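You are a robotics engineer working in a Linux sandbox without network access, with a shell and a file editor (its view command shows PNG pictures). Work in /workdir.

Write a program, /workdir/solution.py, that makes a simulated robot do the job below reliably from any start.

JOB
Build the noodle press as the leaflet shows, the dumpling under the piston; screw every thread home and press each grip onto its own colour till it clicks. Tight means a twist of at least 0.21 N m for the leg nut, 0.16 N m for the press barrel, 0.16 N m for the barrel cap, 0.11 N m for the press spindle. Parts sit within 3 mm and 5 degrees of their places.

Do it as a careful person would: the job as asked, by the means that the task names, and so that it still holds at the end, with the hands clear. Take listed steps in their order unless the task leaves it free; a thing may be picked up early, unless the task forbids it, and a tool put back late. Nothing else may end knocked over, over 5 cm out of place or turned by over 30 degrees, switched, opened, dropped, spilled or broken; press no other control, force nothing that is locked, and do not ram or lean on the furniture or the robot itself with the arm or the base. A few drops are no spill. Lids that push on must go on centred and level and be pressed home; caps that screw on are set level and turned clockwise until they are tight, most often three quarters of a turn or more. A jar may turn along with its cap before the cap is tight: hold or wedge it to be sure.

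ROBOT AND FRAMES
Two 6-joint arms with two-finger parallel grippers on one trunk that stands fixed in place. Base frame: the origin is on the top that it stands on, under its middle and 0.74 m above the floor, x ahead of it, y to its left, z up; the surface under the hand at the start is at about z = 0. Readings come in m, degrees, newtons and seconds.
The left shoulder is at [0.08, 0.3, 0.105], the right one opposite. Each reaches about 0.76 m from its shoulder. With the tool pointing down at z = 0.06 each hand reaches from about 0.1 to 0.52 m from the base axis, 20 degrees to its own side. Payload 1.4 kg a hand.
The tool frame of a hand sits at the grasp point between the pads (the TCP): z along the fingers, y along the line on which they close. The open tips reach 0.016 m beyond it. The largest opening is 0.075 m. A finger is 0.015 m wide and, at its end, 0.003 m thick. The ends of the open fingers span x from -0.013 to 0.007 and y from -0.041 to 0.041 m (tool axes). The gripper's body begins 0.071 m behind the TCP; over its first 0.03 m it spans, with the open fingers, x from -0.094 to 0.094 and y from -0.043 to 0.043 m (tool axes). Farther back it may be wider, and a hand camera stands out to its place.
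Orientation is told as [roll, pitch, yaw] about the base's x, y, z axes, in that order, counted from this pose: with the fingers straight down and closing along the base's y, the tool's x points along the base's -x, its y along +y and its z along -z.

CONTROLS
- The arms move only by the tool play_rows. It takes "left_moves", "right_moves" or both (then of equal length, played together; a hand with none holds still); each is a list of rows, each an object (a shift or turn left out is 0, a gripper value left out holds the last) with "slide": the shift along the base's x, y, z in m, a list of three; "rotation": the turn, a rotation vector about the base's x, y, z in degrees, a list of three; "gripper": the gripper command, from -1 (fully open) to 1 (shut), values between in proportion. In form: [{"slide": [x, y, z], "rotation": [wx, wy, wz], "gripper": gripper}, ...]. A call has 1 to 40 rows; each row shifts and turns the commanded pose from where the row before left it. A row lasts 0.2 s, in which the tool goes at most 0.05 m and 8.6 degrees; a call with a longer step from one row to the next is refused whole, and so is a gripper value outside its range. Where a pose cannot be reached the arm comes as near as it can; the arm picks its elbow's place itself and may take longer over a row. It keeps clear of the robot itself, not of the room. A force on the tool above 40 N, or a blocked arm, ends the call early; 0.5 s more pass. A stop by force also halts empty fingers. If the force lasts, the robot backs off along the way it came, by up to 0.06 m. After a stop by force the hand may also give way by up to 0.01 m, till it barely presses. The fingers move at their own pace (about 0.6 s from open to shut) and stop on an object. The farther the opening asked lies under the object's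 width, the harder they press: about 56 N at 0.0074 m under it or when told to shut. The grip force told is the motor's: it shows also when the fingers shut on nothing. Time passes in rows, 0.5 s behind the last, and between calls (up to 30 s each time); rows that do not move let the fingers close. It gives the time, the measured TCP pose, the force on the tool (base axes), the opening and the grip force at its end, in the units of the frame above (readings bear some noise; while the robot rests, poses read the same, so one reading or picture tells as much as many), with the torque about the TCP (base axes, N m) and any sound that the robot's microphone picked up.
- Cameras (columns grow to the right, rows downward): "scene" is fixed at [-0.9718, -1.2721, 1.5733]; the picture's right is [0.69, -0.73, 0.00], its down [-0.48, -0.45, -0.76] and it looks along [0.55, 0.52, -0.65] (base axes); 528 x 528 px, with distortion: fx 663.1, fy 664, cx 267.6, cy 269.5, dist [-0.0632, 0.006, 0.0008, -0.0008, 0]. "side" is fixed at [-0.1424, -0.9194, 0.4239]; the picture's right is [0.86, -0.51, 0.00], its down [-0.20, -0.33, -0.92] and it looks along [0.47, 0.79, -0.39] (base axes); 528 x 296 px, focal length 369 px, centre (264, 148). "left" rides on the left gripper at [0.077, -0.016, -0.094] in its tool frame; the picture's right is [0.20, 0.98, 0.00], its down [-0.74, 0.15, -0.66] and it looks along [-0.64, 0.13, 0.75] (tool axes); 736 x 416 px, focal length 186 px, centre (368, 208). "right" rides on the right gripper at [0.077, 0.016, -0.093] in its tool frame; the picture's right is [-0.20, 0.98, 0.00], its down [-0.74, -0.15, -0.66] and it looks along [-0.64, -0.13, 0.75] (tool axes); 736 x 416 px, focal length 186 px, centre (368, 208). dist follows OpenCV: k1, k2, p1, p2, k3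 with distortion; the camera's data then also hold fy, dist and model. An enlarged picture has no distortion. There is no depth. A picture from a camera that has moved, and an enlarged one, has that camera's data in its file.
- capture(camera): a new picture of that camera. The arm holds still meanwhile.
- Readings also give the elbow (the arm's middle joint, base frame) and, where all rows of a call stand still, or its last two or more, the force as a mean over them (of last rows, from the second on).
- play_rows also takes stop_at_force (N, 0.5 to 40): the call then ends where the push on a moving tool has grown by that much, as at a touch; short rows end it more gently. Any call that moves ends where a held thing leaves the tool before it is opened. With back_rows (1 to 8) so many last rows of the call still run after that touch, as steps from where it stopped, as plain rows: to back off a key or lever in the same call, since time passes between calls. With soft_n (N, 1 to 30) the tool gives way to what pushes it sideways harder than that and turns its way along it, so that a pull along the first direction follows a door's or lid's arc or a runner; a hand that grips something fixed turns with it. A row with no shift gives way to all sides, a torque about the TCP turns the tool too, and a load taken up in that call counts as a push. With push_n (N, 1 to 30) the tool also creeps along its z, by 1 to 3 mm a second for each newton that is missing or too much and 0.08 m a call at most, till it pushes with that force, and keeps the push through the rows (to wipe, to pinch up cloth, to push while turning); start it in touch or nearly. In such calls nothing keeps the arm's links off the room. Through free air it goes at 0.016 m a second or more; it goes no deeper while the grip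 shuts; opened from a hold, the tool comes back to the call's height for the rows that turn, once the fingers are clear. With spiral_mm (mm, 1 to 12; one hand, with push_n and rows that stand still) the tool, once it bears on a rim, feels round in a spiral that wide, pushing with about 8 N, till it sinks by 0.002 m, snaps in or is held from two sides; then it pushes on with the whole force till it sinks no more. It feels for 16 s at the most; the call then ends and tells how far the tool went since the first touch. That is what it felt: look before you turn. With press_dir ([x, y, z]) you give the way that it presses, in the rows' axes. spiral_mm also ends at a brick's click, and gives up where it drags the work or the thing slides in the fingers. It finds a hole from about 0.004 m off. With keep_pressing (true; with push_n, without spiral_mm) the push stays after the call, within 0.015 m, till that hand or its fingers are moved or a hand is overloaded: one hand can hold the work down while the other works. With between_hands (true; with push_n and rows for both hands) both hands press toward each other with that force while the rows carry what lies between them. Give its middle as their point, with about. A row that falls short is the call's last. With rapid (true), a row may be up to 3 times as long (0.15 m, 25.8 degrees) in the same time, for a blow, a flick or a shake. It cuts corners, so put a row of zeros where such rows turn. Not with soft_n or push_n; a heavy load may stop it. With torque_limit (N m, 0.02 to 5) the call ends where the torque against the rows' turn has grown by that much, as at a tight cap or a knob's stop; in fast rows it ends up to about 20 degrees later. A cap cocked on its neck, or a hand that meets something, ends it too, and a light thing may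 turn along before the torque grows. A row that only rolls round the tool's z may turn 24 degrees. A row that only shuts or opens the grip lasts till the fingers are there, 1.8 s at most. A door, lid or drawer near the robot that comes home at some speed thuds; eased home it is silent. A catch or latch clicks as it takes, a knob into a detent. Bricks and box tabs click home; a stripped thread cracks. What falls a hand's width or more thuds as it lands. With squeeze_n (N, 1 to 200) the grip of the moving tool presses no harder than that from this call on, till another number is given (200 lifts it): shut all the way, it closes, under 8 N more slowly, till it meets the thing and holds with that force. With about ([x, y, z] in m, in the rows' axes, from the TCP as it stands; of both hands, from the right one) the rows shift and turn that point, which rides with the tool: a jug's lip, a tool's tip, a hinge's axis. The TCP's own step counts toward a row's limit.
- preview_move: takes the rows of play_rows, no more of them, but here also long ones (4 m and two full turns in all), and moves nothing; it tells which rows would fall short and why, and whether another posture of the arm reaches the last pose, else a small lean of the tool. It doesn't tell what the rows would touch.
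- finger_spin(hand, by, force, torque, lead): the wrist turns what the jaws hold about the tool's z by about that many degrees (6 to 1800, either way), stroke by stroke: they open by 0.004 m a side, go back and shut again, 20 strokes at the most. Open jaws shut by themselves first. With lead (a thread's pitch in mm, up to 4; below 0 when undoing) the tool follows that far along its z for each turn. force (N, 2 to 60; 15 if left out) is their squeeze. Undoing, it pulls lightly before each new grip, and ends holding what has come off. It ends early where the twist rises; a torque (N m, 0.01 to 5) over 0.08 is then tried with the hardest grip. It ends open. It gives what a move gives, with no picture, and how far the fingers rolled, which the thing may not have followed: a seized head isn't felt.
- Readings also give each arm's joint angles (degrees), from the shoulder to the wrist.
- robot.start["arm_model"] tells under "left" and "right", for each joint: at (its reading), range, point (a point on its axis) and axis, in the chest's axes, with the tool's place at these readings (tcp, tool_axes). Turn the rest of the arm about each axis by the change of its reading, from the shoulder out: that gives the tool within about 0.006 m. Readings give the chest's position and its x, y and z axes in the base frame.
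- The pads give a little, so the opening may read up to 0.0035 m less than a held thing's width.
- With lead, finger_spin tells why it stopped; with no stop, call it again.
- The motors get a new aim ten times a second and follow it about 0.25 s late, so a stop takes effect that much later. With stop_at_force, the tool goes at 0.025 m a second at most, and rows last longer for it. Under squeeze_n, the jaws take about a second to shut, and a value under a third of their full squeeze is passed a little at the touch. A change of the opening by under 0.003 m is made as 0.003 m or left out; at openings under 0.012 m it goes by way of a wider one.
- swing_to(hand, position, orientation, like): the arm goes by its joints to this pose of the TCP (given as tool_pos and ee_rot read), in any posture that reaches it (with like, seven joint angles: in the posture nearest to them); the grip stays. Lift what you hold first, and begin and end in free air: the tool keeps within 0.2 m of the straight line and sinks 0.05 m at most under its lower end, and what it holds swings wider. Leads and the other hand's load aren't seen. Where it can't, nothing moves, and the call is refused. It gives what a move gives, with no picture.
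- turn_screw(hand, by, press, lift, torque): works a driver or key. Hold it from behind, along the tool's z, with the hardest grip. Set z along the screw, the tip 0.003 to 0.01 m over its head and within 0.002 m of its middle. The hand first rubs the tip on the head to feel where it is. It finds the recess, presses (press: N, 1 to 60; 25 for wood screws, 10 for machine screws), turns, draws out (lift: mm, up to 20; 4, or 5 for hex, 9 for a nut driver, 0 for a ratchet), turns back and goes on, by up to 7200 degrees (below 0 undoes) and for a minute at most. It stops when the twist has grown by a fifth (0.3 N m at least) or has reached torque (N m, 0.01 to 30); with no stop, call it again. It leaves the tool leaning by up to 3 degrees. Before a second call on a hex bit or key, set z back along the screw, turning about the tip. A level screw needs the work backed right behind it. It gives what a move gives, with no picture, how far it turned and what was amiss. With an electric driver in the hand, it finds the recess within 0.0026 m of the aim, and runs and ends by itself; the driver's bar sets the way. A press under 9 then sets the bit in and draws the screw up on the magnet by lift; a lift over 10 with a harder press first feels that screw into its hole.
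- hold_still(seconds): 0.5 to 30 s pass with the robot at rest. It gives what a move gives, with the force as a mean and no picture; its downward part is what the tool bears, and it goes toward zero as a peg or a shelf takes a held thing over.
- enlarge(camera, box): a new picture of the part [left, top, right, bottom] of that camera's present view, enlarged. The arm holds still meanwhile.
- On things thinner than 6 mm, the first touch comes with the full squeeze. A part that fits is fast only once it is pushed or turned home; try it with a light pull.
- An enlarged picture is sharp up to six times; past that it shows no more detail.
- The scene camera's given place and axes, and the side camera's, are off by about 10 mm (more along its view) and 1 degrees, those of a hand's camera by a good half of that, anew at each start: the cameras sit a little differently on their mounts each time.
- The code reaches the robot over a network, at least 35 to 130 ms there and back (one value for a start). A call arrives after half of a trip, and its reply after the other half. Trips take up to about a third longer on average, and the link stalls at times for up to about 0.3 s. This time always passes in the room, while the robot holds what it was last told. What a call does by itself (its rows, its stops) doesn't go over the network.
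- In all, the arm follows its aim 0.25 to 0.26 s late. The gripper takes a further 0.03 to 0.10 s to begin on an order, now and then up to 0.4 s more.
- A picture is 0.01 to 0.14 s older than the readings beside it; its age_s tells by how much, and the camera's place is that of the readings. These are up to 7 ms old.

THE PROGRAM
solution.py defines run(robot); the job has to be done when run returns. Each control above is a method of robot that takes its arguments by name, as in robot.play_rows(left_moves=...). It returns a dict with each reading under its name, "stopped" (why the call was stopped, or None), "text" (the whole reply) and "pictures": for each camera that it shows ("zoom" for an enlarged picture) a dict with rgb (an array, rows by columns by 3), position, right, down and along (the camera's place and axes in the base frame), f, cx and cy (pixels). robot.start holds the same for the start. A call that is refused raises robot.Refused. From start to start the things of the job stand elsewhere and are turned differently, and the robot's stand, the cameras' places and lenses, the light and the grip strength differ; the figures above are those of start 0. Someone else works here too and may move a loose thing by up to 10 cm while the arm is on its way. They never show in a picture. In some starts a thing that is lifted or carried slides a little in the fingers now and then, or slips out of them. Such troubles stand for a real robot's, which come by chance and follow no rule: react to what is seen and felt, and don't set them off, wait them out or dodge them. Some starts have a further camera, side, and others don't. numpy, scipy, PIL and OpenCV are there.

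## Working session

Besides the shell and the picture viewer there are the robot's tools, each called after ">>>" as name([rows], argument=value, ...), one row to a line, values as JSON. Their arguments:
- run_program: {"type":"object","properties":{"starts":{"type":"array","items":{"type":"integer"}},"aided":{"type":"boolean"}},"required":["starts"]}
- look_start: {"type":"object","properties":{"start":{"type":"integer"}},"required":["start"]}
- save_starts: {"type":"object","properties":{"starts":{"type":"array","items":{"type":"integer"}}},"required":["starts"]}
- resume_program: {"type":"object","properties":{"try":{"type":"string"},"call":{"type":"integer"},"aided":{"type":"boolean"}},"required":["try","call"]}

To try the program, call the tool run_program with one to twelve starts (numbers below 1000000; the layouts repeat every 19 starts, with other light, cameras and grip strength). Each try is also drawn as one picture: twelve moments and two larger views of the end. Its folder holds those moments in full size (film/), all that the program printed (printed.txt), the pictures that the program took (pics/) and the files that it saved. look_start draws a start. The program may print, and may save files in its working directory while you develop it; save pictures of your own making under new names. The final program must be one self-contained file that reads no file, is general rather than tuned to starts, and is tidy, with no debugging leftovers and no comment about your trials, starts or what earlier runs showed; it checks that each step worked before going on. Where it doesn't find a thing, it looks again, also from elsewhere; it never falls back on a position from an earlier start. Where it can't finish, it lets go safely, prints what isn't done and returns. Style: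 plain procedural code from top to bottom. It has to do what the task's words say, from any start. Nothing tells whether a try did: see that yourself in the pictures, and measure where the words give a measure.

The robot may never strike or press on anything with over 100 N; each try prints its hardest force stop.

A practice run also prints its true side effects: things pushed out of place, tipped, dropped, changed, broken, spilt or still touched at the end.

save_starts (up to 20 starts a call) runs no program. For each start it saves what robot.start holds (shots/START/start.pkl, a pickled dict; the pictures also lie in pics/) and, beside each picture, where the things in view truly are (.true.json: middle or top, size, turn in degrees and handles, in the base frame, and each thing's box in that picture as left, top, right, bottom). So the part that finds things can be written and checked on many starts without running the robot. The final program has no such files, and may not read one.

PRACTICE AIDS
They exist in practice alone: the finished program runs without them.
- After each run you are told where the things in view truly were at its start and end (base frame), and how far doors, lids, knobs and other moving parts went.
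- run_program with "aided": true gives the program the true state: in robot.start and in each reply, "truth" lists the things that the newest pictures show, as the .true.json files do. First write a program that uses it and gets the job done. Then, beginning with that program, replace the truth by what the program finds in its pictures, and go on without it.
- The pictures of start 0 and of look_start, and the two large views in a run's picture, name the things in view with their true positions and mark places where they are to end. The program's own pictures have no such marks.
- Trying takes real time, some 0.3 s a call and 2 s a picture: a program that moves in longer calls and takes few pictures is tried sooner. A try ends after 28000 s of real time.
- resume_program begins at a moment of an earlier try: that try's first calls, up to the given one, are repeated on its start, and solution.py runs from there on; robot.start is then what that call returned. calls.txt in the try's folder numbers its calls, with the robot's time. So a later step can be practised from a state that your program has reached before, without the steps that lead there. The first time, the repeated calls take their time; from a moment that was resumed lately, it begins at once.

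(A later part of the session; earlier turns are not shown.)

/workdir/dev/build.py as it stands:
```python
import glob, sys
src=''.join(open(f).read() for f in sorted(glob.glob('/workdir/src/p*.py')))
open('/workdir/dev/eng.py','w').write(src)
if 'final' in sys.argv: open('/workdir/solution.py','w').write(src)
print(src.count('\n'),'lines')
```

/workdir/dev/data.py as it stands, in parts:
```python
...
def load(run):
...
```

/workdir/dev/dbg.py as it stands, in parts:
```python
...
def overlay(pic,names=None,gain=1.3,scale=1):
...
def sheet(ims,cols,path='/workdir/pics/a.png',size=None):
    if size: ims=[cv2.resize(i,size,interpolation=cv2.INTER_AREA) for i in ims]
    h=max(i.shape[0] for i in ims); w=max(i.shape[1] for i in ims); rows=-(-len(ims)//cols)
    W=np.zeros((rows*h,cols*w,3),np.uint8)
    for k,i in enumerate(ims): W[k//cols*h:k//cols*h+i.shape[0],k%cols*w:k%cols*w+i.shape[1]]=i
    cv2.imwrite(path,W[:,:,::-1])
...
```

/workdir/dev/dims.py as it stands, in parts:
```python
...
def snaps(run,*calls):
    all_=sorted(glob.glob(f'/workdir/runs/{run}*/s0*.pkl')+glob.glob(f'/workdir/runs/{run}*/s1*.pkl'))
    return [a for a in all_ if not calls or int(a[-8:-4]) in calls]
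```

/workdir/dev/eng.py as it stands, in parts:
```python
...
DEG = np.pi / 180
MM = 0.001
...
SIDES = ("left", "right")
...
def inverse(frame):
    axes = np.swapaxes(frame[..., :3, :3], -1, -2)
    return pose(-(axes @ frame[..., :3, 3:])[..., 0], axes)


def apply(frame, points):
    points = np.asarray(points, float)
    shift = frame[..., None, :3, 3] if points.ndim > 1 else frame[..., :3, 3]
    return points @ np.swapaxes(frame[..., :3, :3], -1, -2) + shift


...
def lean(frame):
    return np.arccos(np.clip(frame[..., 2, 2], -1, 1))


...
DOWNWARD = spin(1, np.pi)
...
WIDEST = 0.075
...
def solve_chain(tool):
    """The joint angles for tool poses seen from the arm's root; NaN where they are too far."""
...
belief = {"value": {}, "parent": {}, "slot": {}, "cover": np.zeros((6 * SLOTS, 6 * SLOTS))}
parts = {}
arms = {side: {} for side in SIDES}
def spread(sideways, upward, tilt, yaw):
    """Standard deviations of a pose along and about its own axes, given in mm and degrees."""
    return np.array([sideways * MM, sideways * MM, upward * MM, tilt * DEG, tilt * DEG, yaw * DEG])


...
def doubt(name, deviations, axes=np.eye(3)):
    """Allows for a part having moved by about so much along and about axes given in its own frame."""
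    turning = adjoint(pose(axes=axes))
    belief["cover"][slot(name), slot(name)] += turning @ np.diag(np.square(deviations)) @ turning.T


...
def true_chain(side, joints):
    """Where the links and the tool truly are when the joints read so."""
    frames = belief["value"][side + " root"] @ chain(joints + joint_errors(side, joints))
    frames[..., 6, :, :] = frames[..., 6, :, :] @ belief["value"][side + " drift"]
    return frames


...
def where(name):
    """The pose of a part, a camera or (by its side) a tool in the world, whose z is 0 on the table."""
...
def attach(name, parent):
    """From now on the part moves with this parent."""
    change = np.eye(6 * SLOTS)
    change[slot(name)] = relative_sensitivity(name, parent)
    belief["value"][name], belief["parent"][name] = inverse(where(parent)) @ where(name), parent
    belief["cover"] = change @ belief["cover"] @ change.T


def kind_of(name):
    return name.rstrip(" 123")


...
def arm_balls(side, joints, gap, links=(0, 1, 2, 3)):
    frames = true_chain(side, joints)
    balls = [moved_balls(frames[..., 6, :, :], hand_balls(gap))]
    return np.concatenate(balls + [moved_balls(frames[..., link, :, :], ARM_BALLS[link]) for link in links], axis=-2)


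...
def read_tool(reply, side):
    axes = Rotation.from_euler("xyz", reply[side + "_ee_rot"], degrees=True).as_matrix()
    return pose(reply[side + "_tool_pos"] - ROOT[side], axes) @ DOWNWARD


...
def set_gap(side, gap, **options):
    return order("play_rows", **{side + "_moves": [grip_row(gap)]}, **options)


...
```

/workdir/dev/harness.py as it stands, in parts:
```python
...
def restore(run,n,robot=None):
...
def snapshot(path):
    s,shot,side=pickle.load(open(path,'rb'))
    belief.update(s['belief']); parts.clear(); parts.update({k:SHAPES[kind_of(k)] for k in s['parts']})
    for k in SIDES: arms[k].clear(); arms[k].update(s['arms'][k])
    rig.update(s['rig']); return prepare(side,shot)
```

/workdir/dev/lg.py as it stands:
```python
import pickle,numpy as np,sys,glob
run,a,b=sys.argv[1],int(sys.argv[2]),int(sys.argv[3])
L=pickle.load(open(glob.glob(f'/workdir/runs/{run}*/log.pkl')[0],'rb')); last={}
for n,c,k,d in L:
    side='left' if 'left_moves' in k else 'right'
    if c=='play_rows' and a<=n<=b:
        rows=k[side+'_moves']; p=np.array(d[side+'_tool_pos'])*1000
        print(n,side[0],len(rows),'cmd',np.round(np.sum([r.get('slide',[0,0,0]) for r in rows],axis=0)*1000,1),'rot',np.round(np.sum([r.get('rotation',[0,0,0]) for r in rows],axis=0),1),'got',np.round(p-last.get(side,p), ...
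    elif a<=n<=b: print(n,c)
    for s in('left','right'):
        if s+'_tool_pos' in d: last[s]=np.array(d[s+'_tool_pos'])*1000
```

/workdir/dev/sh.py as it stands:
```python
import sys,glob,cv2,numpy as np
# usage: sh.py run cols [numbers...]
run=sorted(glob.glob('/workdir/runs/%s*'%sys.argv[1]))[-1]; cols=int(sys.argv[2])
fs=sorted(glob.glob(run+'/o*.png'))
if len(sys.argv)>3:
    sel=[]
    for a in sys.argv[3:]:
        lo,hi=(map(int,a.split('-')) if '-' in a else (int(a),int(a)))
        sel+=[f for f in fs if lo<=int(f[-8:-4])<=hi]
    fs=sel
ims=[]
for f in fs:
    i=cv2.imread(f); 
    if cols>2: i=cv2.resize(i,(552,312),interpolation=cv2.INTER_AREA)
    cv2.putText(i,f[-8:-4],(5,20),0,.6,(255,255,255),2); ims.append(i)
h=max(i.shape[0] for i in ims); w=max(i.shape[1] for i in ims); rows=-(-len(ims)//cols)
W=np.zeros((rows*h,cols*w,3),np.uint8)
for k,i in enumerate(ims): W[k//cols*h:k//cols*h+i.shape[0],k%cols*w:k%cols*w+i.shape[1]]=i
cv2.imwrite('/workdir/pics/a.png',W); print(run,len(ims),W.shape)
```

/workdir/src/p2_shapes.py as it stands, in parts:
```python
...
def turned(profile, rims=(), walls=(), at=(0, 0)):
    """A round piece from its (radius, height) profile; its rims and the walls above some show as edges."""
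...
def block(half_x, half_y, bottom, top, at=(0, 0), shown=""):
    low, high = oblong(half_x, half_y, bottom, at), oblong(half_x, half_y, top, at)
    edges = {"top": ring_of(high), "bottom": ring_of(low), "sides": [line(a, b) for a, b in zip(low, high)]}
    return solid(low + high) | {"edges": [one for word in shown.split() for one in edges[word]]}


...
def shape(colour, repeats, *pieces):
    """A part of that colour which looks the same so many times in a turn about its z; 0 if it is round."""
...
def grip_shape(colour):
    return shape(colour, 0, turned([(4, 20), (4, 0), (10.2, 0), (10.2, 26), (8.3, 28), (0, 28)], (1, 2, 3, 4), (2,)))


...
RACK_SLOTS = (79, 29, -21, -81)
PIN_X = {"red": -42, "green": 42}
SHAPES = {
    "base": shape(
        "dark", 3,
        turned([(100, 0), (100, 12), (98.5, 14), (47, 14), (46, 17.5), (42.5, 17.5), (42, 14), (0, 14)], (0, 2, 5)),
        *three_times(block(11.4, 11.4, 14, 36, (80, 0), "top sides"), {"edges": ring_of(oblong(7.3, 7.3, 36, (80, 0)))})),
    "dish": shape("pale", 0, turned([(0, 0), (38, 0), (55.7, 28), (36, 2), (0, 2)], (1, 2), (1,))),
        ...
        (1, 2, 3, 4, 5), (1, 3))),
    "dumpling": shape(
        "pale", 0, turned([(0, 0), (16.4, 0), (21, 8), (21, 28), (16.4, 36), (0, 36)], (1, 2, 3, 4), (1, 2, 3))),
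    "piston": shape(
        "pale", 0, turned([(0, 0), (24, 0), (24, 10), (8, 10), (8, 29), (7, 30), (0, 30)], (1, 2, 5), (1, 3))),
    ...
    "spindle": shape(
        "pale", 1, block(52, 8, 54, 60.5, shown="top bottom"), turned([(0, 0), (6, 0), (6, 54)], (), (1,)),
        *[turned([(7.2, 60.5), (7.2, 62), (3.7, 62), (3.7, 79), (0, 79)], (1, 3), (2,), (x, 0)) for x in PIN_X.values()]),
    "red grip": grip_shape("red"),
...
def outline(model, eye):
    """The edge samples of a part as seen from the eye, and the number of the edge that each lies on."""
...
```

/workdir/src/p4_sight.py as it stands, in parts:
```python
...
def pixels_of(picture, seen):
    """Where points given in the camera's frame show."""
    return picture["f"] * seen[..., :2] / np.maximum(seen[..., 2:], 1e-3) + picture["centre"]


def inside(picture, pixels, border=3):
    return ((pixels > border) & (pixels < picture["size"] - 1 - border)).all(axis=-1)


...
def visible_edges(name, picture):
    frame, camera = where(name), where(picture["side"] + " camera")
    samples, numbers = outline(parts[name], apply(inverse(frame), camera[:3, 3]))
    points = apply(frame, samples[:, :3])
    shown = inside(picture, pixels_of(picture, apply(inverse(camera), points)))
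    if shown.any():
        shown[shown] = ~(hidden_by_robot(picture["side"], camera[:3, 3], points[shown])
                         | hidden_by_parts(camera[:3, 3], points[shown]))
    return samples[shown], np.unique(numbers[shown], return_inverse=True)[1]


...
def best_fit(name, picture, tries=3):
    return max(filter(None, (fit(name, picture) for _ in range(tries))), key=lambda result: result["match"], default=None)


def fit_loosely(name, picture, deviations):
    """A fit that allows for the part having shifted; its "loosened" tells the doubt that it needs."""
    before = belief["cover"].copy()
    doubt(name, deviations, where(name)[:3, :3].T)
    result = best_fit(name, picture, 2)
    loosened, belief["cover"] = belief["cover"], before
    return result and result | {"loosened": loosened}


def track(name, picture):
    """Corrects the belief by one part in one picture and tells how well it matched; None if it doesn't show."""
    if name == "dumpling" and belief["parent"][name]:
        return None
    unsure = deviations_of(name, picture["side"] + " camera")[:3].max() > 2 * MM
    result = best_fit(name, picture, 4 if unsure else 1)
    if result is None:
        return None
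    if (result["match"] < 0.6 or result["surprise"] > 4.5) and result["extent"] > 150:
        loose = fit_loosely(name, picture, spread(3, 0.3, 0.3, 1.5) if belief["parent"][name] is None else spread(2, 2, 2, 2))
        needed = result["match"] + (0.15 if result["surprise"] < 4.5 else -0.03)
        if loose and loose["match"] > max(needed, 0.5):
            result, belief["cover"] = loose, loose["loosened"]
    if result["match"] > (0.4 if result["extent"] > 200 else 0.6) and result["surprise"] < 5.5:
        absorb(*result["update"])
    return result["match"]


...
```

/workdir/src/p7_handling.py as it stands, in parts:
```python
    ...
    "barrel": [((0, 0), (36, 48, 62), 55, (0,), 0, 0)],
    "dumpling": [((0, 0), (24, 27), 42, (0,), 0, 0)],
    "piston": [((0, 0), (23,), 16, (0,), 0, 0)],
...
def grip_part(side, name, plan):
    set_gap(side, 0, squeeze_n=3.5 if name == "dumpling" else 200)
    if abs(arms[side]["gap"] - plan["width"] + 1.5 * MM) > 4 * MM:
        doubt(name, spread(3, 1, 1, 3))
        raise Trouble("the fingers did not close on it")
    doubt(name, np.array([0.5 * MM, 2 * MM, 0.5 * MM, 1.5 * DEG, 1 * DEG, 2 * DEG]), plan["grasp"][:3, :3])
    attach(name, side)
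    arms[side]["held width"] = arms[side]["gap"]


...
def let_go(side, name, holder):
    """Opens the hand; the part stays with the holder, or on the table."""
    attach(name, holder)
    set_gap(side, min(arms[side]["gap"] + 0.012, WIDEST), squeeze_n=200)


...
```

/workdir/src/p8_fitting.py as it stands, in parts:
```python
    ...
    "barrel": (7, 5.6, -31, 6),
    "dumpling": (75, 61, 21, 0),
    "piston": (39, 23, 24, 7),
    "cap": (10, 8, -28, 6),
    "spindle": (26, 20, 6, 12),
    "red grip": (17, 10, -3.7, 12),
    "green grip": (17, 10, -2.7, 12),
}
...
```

View /workdir/pics/a.png

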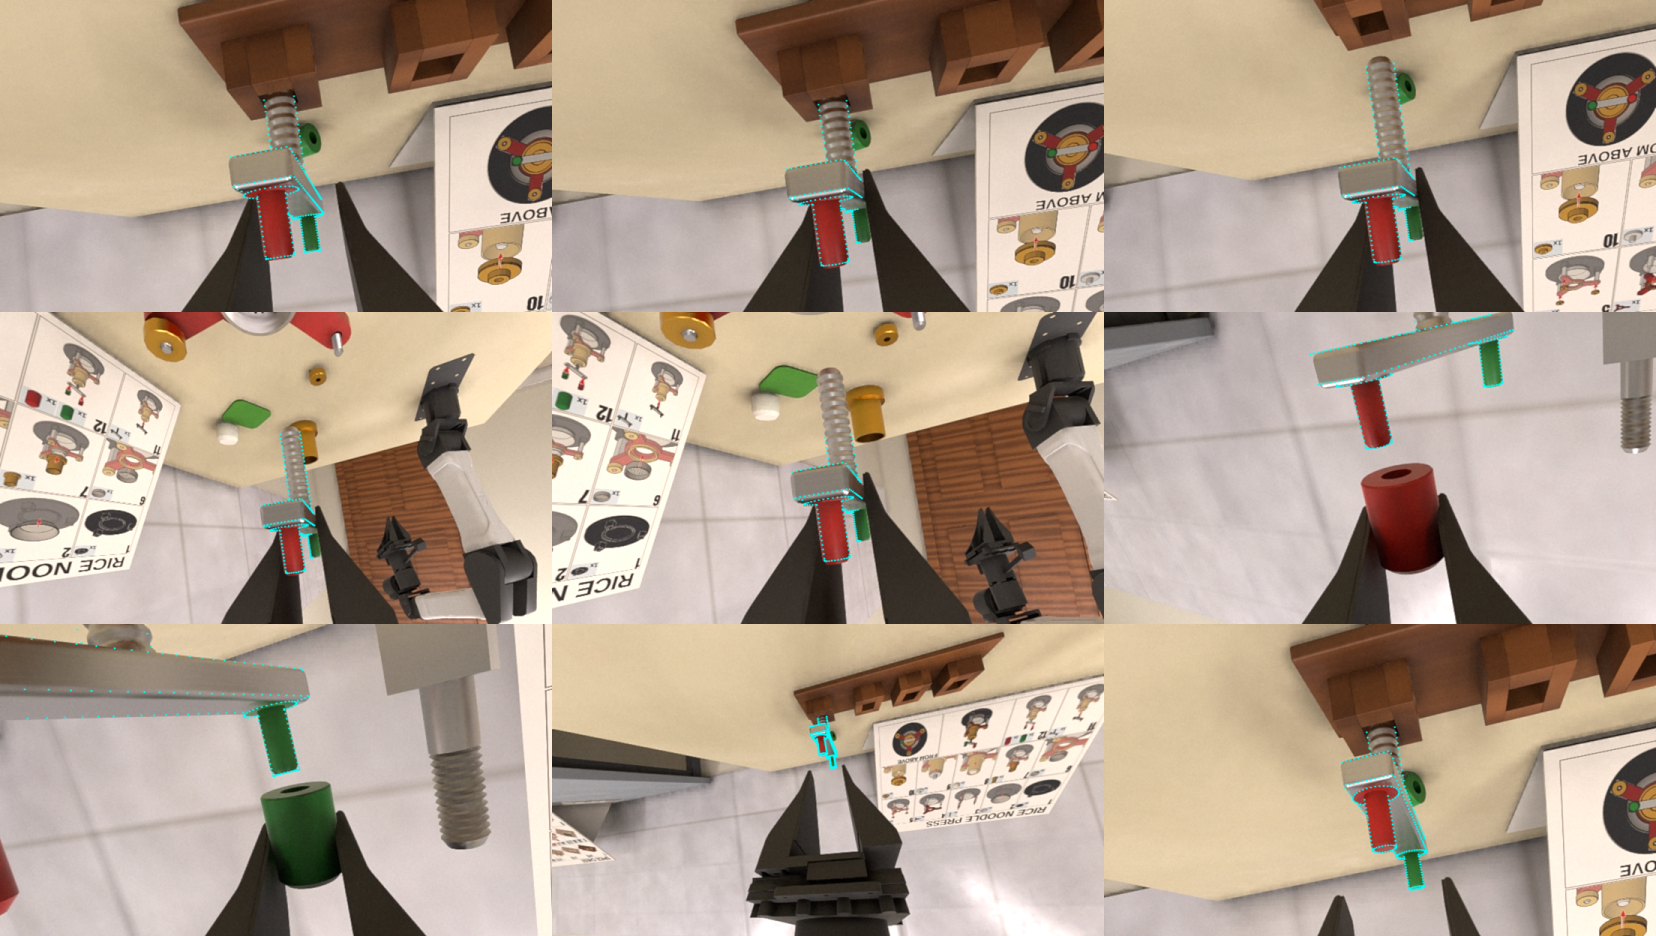

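```bash
cd /workdir
grep -n "take dumpling\|dumpling:" runs/046*/printed.txt; python dev/lg.py 046 728 762 j
```

```text
42:[727 t1015] take dumpling right cost 3.67 placing 1.22 tilt 53 [0.471 0.16  0.002]
48:dumpling: its place can't be reached with this grasp
52:[755 t1052] take dumpling right cost 1.41 placing 1.18 tilt 30 [ 0.103 -0.626  0.   ]
55:dumpling: it is no longer where it was
63:[775 t1070] take dumpling right cost 1.90 placing 1.09 tilt 30 [ 0.101 -0.622 -0.006]
66:dumpling: it is no longer where it was
76:[801 t1102] take dumpling right cost 1.79 placing 0.95 tilt 23 [ 0.103 -0.619 -0.004]
728 r 1 cmd [0 0 0] rot [0 0 0] got [0.  0.5 0.1] F [0.8, -1.0, 0.4] gap 0.0559  {'squeeze_n': 200} [  53  -22    0  104   79   86 -101]
729 r 14 cmd [210.6 241.3 -75.6] rot [ 50.3  18.6 -84.5] got [207.  241.8 -76. ] F [-0.6, -1.4, 0.5] gap 0.0559  {} [49 32  0 70 30 92 -9]
730 r 4 cmd [ 27.4  12.9 -79.8] rot [  4.7  10.1 -12.5] got [ 26.9  13.3 -79.4] F [-1.1, -1.9, 0.6] gap 0.0559  {} [47 44  0 66 26 92  6]
731 capture
732 enlarge
733 r 1 cmd [-1.1 -4.5 -1.2] rot [ 0.1 -0.5  0.4] got [-0.2 -3.9 -5.8] F [4.0, 5.0, 0.1] gap 0.0559  {} [47 44  0 68 25 92  7]
734 r 1 cmd [-0.9 -0.6  4.6] rot [ 0.1 -0.8  1. ] got [-0.2 -0.7  5.2] F [4.5, 3.6, -0.2] gap 0.0559  {} [47 42  0 70 24 92  6]
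735 r 4 cmd [ 15.   15.7 -22.5] rot [-0.3  0.   0.5] got [ 14.4  15.4 -17.7] F [-4.0, -4.9, -0.7] gap 0.0559  {} [47 48  0 64 23 92  6]
736 enlarge
737 r 3 cmd [ 6.6  7.  -9.6] rot [-0.5  0.6 -0.2] got [ 9.4 10.  -5.9] F [-2.5, -1.4, 1.0] gap 0.0559  {} [47 52  0 59 24 92  6]
738 r 1 cmd [-3.  -2.8 -3.8] rot [-0.9  1.2 -0.2] got [-1.7 -2.3 -3.6] F [-4.3, -5.5, 0.3] gap 0.0559  {} [47 53  0 57 26 92  6]
739 r 1 cmd [-1.1 -0.6 -0.2] rot [ 0.2  0.1 -0.2] got [-1.3 -1.4 -1.7] F [1.5, 1.6, -0.1] gap 0.0559  {} [47 53  0 58 26 92  6]
740 r 1 cmd [0.1 0.8 1.5] rot [ 0.6 -0.2 -0.1] got [-1.5 -2.  -3.5] F [3.4, 3.9, 0.8] gap 0.0559  {} [46 53  0 58 26 92  6]
741 r 1 cmd [0 0 0] rot [0 0 0] got [-0.4 -0.4 -2.9] F [2.1, 1.0, -0.7] gap 0.0371  {'squeeze_n': 3.5} [46 53  0 59 26 92  6]
742 enlarge
743 r 4 cmd [ 0.1 -0.2 25. ] rot [0. 0. 0.] got [ 0.5  1.  24.7] F [0.3, -1.0, -3.4] gap 0.0369  {} [47 52  0 56 29 92  6]
744 enlarge
745 r 4 cmd [ 0.1 -0.2 20. ] rot [-0.  0.  0.] got [ 1.3  0.3 21.6] F [-1.3, -0.7, -2.2] gap 0.0369  {} [46 52  0 50 34 92  6]
746 r 6 cmd [  6.2 -41.1 145.7] rot [13.  -8.7  0.5] got [  4.3 -42.3 142.4] F [3.7, 3.3, 0.5] gap 0.0369  {} [42 32  0 60 30 86  6]
747 r 16 cmd [  71.8 -466.4  181.7] rot [  8.7 -21.5 -54.7] got [  72.9 -463.7  182.8] F [2.5, -1.2, 2.7] gap 0.0367  {} [-8  6  0 72 21 90  8]
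748 r 21 cmd [-460.1 -233.  -356.2] rot [ 13.8  26.  -65.7] got [-462.2 -231.8 -351.2] F [1.3, -2.8, -0.2] gap 0.0376  {} [-85 -24   0 155  -2  84  -5]
749 enlarge
750 r 3 cmd [  1.9  -1.3 -20.2] rot [0.4 0.9 1.3] got [  5.2 -20.1   0. ] F [-0.7, 1.6, 8.8] gap 0.0309  {} [-85 -20   0 157 -14  84  -6]
751 r 3 cmd [-0.1 -0.  -6.1] rot [0. 0. 0.] got [ 1.3 -3.7 -2.4] F [-1.0, 1.3, 10.8] gap 0.0311  {} [-84 -18   0 158 -18  83  -6]
752 r 3 cmd [-0.1  0.  -6.1] rot [0. 0. 0.] got [ 0.  -3.8 -1.8] F [-0.6, 1.8, 11.4] gap 0.0313  {} [-84 -17   0 159 -21  83  -6]
753 r 1 cmd [0 0 0] rot [0 0 0] got [ -2.1  21.7 -23.4] F [0.7, 0.1, 0.9] gap 0.0432  {'squeeze_n': 200} [-84 -17   0 159 -14  83  -6]
754 r 3 cmd [-7.8 31.  24.3] rot [ 0. -0.  0.] got [-9.3 28.  25.5] F [0.9, -1.2, 0.5] gap 0.0432  {} [-86 -32   0 160  -1  83  -7]
755 enlarge
756 r 1 cmd [0 0 0] rot [0 0 0] got [ 0.5  3.5 -3. ] F [-0.4, -1.0, -0.9] gap 0.0563  {'squeeze_n': 200} [-86 -32   0 160   0  83  -7]
757 r 4 cmd [  7.4 -38.5  26.1] rot [21.7  5.1 -0.9] got [ 10.1 -42.9  26.4] F [-1.0, 2.8, -0.8] gap 0.0563  {} [-82  -7   0 128  29  87  -6]
758 capture
759 enlarge
760 r 6 cmd [-30.4  77.5 126.6] rot [ 4.9 14.5 35. ] got [-31.9  79.2 123.8] F [0.7, -0.3, -1.4] gap 0.0563  {} [-82 -19   0 106  72  86 -42]
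761 capture
762 enlarge
```

```bash
cd /workdir/dev; cat > t11.py <<'E'
from harness import *
restore('046',727)
L=pickle.load(open('/workdir/runs/046_start0/log.pkl','rb'))
for n,c,k,d in L:
    if n in (740,741,748,750,751,752,753):
        j=solve_chain(read_tool(d,'right')); b=arm_balls('right',j,d['right_finger_gap']); low=b[:,2]-b[:,3]
        i=low.argmin(); T=true_chain('right',j)[6]
        print(n,T[:3,3].round(3),'tilt %.0f'%(lean(T@DOWNWARD)/DEG),'lowest',low[i].round(4),apply(inverse(T),b[i,:3]).round(3),[ (t['centre'],t['foot_top_z'],t['tilt']) for t in d.get('truth',[]) if 'dump' in t['name']])
E
python t11.py; cd ..; python dev/sh.py 046 3 731-800
```

```text
740 [0.468 0.154 0.028] tilt 43 lowest -0.01 [ 0.43  -0.053 -0.434] [([0.484, 0.149, 0.02], [-0.002, 0.042], 8)]
741 [0.468 0.153 0.025] tilt 43 lowest -0.01 [ 0.429 -0.052 -0.435] [([0.485, 0.148, 0.02], [-0.002, 0.042], 8)]
748 [ 0.093 -0.59   0.046] tilt 52 lowest -0.01 [ 0.184  0.028 -0.232] [([0.1, -0.601, 0.018], [0.0, 0.036], 0)]
750 [ 0.099 -0.61   0.046] tilt 57 lowest -0.01 [ 0.171  0.036 -0.266] [([0.102, -0.62, 0.018], [0.0, 0.036], 1)]
751 [ 0.1   -0.613  0.044] tilt 59 lowest -0.01 [ 0.164  0.037 -0.274] [([0.103, -0.623, 0.018], [0.0, 0.036], 1)]
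752 [ 0.1   -0.617  0.042] tilt 60 lowest -0.01 [ 0.159  0.038 -0.282] [([0.103, -0.626, 0.018], [-0.001, 0.037], 2)]
753 [ 0.098 -0.596  0.019] tilt 53 lowest -0.01 [ 0.161  0.035 -0.257] [([0.105, -0.625, 0.018], [0.0, 0.036], 0)]
/workdir/runs/046_start0 23 (2496, 1656, 3)
```

View /workdir/pics/a.png

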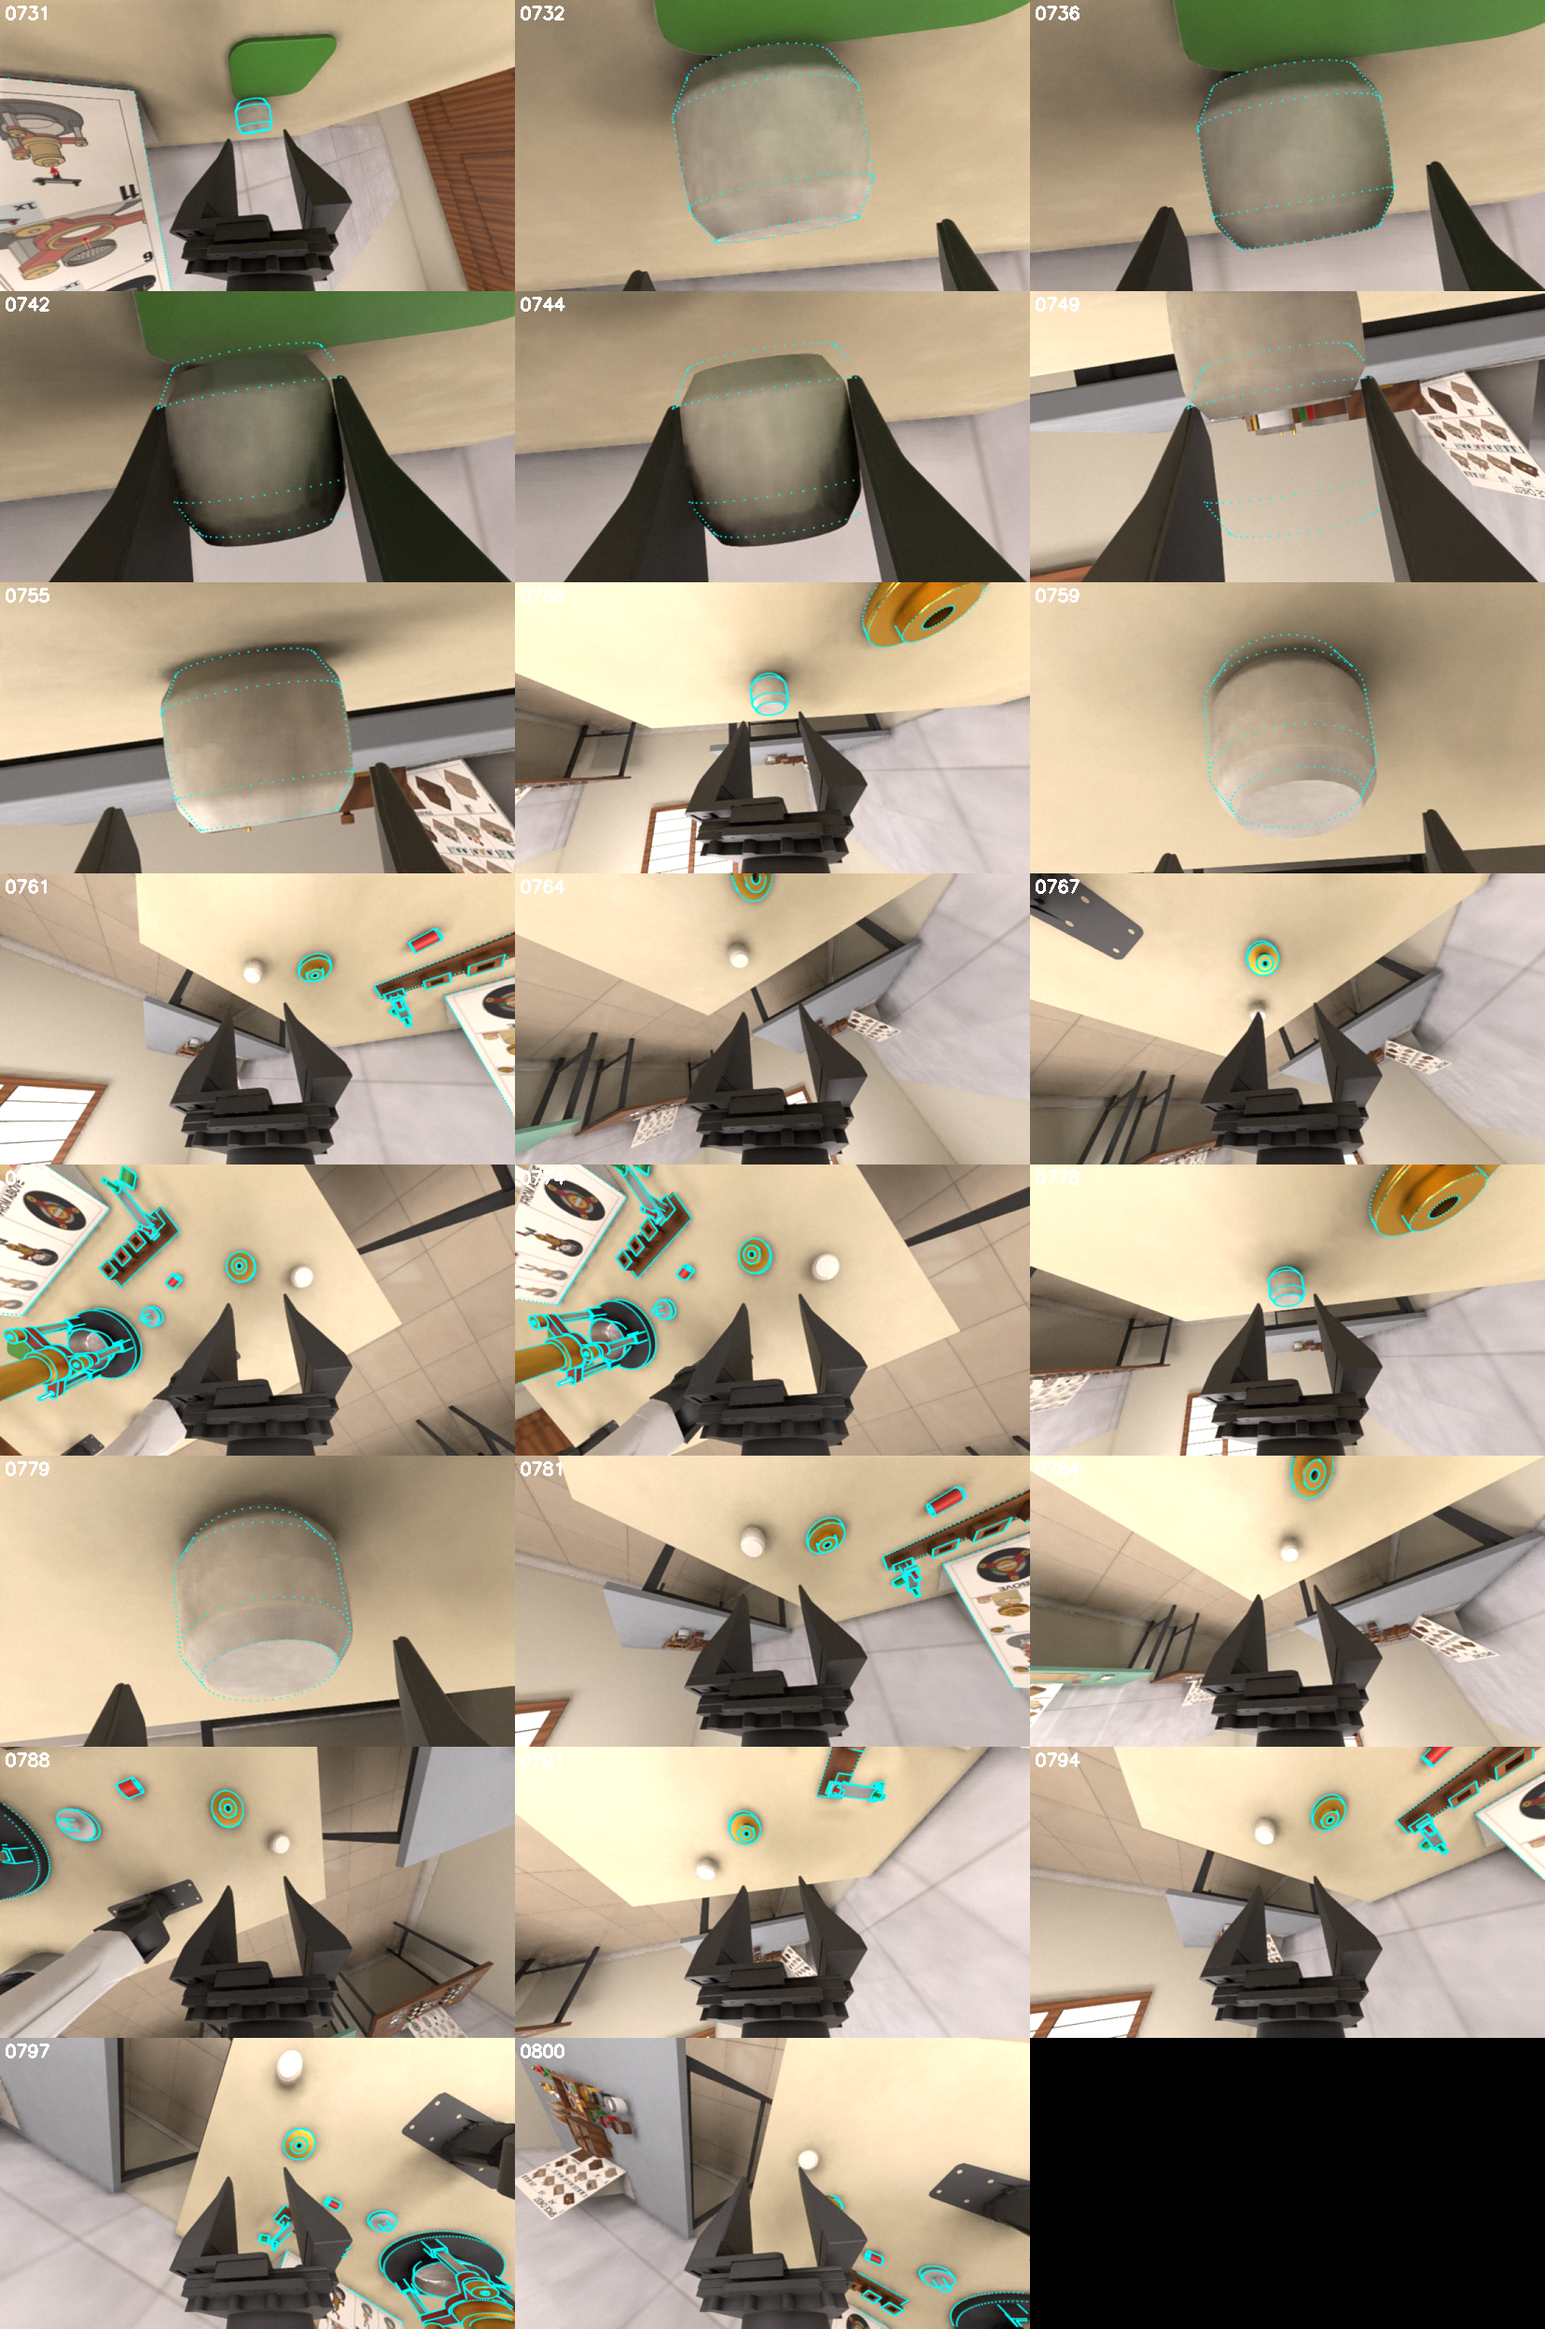

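```bash
cd /workdir/dev; cat > t11.py <<'E'
from harness import *
restore('046',727)
L=pickle.load(open('/workdir/runs/046_start0/log.pkl','rb'))
for n,c,k,d in L:
    if (741<=n<=750 or 808<=n<=826) and 'right_tool_pos' in d:
        j=solve_chain(read_tool(d,'right')); T=true_chain('right',j)[6]
        tr=[t for t in d.get('truth',[]) if 'dump' in t['name']]
        print(n,d['t'],len(k.get('right_moves',[])),T[:3,3].round(3),'tilt %.0f'%(lean(T@DOWNWARD)/DEG),d['right_finger_gap'],d['right_finger_force'],[((apply(inverse(T),t['centre'])*1000).round(0),t['tilt']) for t in tr])
E
python t11.py
```

```text
741 1030.9 1 [0.468 0.153 0.025] tilt 43 0.0371 4.3 [(array([ -4., -15.,  10.]), 8)]
743 1032.6 4 [0.468 0.154 0.05 ] tilt 44 0.0369 3.9 [(array([ -4., -16.,  10.]), 8)]
745 1034.2 4 [0.47  0.155 0.071] tilt 44 0.0369 3.8 [(array([ -4., -15.,   9.]), 8)]
746 1037.7 6 [0.473 0.113 0.215] tilt 58 0.0369 4.0 [(array([ -4., -14.,   9.]), 9)]
747 1041.4 16 [ 0.55  -0.352  0.401] tilt 82 0.0367 4.0 [(array([-2., -9., 16.]), 33)]
748 1046.2 21 [ 0.093 -0.59   0.046] tilt 52 0.0376 0.5 [(array([14.,  4., 27.]), 0)]
750 1047.6 3 [ 0.099 -0.61   0.046] tilt 57 0.0309 2.7 [(array([18.,  1., 24.]), 1)]
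809 1110.6 3 [ 0.1   -0.616  0.033] tilt 22 0.0563 0.1 [(array([-3., -5., 17.]), 0)]
810 1112.4 1 [ 0.101 -0.616  0.032] tilt 22 0.0372 4.3 [(array([-2., -3., 16.]), 0)]
812 1114.0 4 [ 0.1   -0.618  0.054] tilt 22 0.0371 3.4 [(array([-2., -3., 17.]), 0)]
814 1119.7 21 [ 0.283 -0.114  0.258] tilt 33 0.0371 3.6 [(array([  2., -12.,  16.]), 11)]
815 1120.9 3 [ 0.258 -0.101  0.218] tilt 23 0.0371 3.3 [(array([  1., -12.,  16.]), 1)]
817 1122.2 1 [ 0.256 -0.104  0.209] tilt 21 0.0371 3.3 [(array([  2., -12.,  15.]), 1)]
818 1123.0 1 [ 0.259 -0.105  0.206] tilt 22 0.0371 3.2 [(array([  1., -12.,  16.]), 1)]
819 1123.8 1 [ 0.26  -0.102  0.205] tilt 23 0.0371 3.2 [(array([  2., -12.,  16.]), 0)]
820 1125.2 4 [ 0.26  -0.102  0.199] tilt 23 0.0371 3.2 [(array([  2., -11.,  15.]), 0)]
821 1126.4 3 [ 0.259 -0.102  0.193] tilt 23 0.0371 3.4 [(array([  1., -12.,  15.]), 0)]
822 1127.3 2 [ 0.259 -0.102  0.19 ] tilt 23 0.0371 3.4 [(array([  2., -12.,  16.]), 0)]
823 1132.9 1 [ 0.26  -0.103  0.19 ] tilt 23 0.044 0.0 [(array([ 26., -13.,  70.]), 0)]
824 1134.1 3 [ 0.253 -0.109  0.226] tilt 24 0.049 0.0 [(array([ 34., -15., 107.]), 0)]
826 1135.7 1 [ 0.25  -0.111  0.227] tilt 24 0.034 0.0 [(array([ 31., -16., 108.]), 0)]
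```

```bash
cd /workdir; grep -rhi "thud\|click\|sound" runs/*/printed.txt | cut -c1-250 | sort | uniq | head; python - <<'E'
import pickle,glob
for p in sorted(glob.glob('/workdir/runs/0[234]*/log.pkl')):
    try: L=pickle.load(open(p,'rb'))
    except Exception as e: continue
    for n,c,k,d in L:
        if any('sound' in x for x in d): print(p[-20:],n,{x:y for x,y in d.items() if 'sound' in x}); 
E
```

```text
(no output)
```

```bash
cd /workdir; python - <<'E'
import re
def sub(path,a,b,count=1):
    s=open(path).read(); assert a in s,(path,a); open(path,'w').write(s.replace(a,b,count))
P='src/p2_shapes.py'
sub(P,'''turned([(4, 20), (4, 0), (10.2, 0), (10.2, 26), (8.3, 28), (0, 28)], (1, 2, 3, 4), (2,)))
''','''turned([(4.3, 20), (4.3, 0), (10.3, 0), (10.3, 26), (8.2, 28), (0, 28)], (1, 2, 3, 4), (2,)))


def dumpling_shape(radius, bottom, top):
    """Its edges are too soft to show, but for its outline."""
    profile = [(0, bottom), (radius - 4.5, bottom), (radius, 8), (radius, 28), (radius - 4.5, top), (0, top)]
    return shape("pale", 0, turned(profile, (1, 2, 3, 4), (1, 2, 3))) | {"soft": True}
''')
sub(P,'''    "dumpling": shape(
        "pale", 0, turned([(0, 0), (16.4, 0), (21, 8), (21, 28), (16.4, 36), (0, 36)], (1, 2, 3, 4), (1, 2, 3))),
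''','''    "dumpling": dumpling_shape(21, 0, 36),
    "squeezed dumpling": dumpling_shape(19, 0, 37),
''')
sub(P,'PIN_X = {"red": -42, "green": 42}','PIN_X = {"red": -42.5, "green": 42.5}')
sub(P,'''block(52, 8, 54, 60.5, shown="top bottom"), turned([(0, 0), (6, 0), (6, 54)], (), (1,)),
        *[turned([(7.2, 60.5), (7.2, 62), (3.7, 62), (3.7, 79), (0, 79)]''','''block(52.3, 7.8, 53.5, 60.5, shown="top bottom"), turned([(0, 0), (4.8, 0), (5.9, 1.5), (5.9, 54)], (1,), (2,)),
        *[turned([(7.3, 60.5), (7.3, 62), (3.8, 62), (3.8, 79.3), (0, 79.3)]''')
P='src/p4_sight.py'
sub(P,'''    shown = inside(picture, pixels_of(picture, apply(inverse(camera), points)))
''','''    pixels = pixels_of(picture, apply(inverse(camera), points))
    shown = inside(picture, pixels)
    if parts[name].get("soft") and shown.any():
        sides = ConvexHull(pixels).equations
        shown &= (pixels @ sides[:, :2].T + sides[:, 2]).max(axis=1) > -0.005 * np.ptp(pixels, axis=0).max()
''')
sub(P,'''def fit_loosely(name, picture, deviations):
    """A fit that allows for the part having shifted; its "loosened" tells the doubt that it needs."""
    before = belief["cover"].copy()
    doubt(name, deviations, where(name)[:3, :3].T)
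    result = best_fit(name, picture, 2)
    loosened, belief["cover"] = belief["cover"], before
    return result and result | {"loosened": loosened}
''','''def fit_loosely(name, picture, deviations):
    """A fit that allows for the part having shifted on what holds it; its "loosened" tells the doubt that it needs."""
    before = belief["cover"].copy()
    doubt(name, deviations, belief["value"][name][:3, :3].T)
    result = best_fit(name, picture, 2)
    loosened, belief["cover"] = belief["cover"], before
    return result and result | {"loosened": loosened}


def shifts_of(name):
    """How a part may have moved unseen on what holds it, the likelier first."""
    if belief["parent"][name] is None:
        return [spread(3, 0.3, 0.3, 1.5)]
    slid = np.array([6 * MM, 1 * MM, 6 * MM, 1.5 * DEG, 10 * DEG, 1.5 * DEG])
    return [spread(2, 2, 2, 2)] + [slid] * (belief["parent"][name] in SIDES)
''')
sub(P,'''    if name == "dumpling" and belief["parent"][name]:
        return None
    unsure''','''    unsure''')
sub(P,'''    if (result["match"] < 0.6 or result["surprise"] > 4.5) and result["extent"] > 150:
        loose = fit_loosely(name, picture, spread(3, 0.3, 0.3, 1.5) if belief["parent"][name] is None else spread(2, 2, 2, 2))
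        needed = result["match"] + (0.15 if result["surprise"] < 4.5 else -0.03)
        if loose and loose["match"] > max(needed, 0.5):
            result, belief["cover"] = loose, loose["loosened"]
''','''    for deviations in shifts_of(name):
        if (result["match"] < 0.6 or result["surprise"] > 4.5) and result["extent"] > 150:
            loose = fit_loosely(name, picture, deviations)
            needed = result["match"] + (0.15 if result["surprise"] < 4.5 else -0.03)
            if loose and loose["match"] > max(needed, 0.5):
                result, belief["cover"] = loose, loose["loosened"]
''')
P='src/p7_handling.py'
sub(P,'"dumpling": [((0, 0), (24, 27), 42, (0,), 0, 0)],','"dumpling": [((0, 0), (21, 25), 42, (0,), 0, 0)],')
sub(P,'squeeze_n=3.5 if','squeeze_n=4.5 if')
sub(P,'''    attach(name, side)
    arms[side]["held width"]''','''    attach(name, side)
    parts[name] = SHAPES.get("squeezed " + name, parts[name])
    arms[side]["held width"]''')
sub(P,'''    attach(name, holder)
    set_gap(side, min(arms[side]["gap"] + 0.012, WIDEST), squeeze_n=200)''','''    attach(name, holder)
    parts[name] = SHAPES[kind_of(name)]
    set_gap(side, min(arms[side]["gap"] + 0.012, WIDEST), squeeze_n=200)''')
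sub(P,'''    if abs(arms[side]["gap"] - plan["width"] + 1.5 * MM) > 4 * MM:''','''    if abs(arms[side]["gap"] - plan["width"] + (6 if name == "dumpling" else 1.5) * MM) > 4 * MM:''')
P='src/p8_fitting.py'
sub(P,'"dumpling": (75, 61, 21, 0),','"dumpling": (75, 66, 21, 0),')
sub(P,'"spindle": (26, 20, 6, 12),','"spindle": (26, 10, 6, 12),')
sub(P,'''(17, 10, -3.7, 12),
    "green grip": (17, 10, -2.7, 12),''','''(17.3, 4, -3.8, 12),
    "green grip": (17.3, 4, -3.8, 12),''')
E
python dev/build.py; cd dev; cat > t12.py <<'E'
from dims import *
ims=[]
for p in snaps('046',731,732,736,742,744,749,755,758,759,778,779,805,808,811,813,816):
    pic=snapshot(p)
    if 'dumpling' not in parts: continue
    if belief['parent']['dumpling'] in SIDES: parts['dumpling']=SHAPES['squeezed dumpling']
    else: doubt('dumpling',spread(2,1,1,1))
    t=time.time(); m=track('dumpling',pic); print(p[-9:],m,round(time.time()-t,2),where('dumpling')[:3,3].round(4))
    ims.append(overlay(pic,['dumpling']))
sheet(ims,4,size=(414,234))
E
python t12.py
```

```text
2047 lines
s0731.pkl 0.7062466284179516 0.09 [0.47  0.16  0.003]
s0732.pkl 0.6643730272788001 0.12 [0.469 0.158 0.002]
s0736.pkl 0.7063115213406462 0.12 [0.47  0.16  0.003]
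s0742.pkl 0.6549863730662469 0.03 [0.471 0.16  0.004]
s0744.pkl 0.8538511529985269 0.03 [0.472 0.161 0.029]
s0749.pkl 0.615120592977377 0.21 [ 0.095 -0.6   -0.001]
s0755.pkl 0.6284394972141268 0.13 [ 0.103 -0.624  0.001]
s0758.pkl 0.7769580851653116 0.08 [ 0.104 -0.622  0.   ]
s0759.pkl 0.5169847660625743 0.2 [ 0.104 -0.626  0.002]
s0778.pkl 0.835596336768004 0.09 [ 0.102 -0.621 -0.   ]
s0779.pkl 0.6393238852158758 0.13 [ 0.103 -0.62  -0.001]
s0805.pkl 0.588528189432065 0.2 [ 0.101 -0.62   0.   ]
s0808.pkl 0.6774837906664957 0.13 [ 0.103 -0.62   0.   ]
s0811.pkl 0.5357177794485739 0.17 [ 0.102 -0.618  0.   ]
s0813.pkl 0.5672156455086678 0.17 [ 0.103 -0.619  0.023]
s0816.pkl 0.8202940291435168 0.03 [ 0.258 -0.099  0.186]
```

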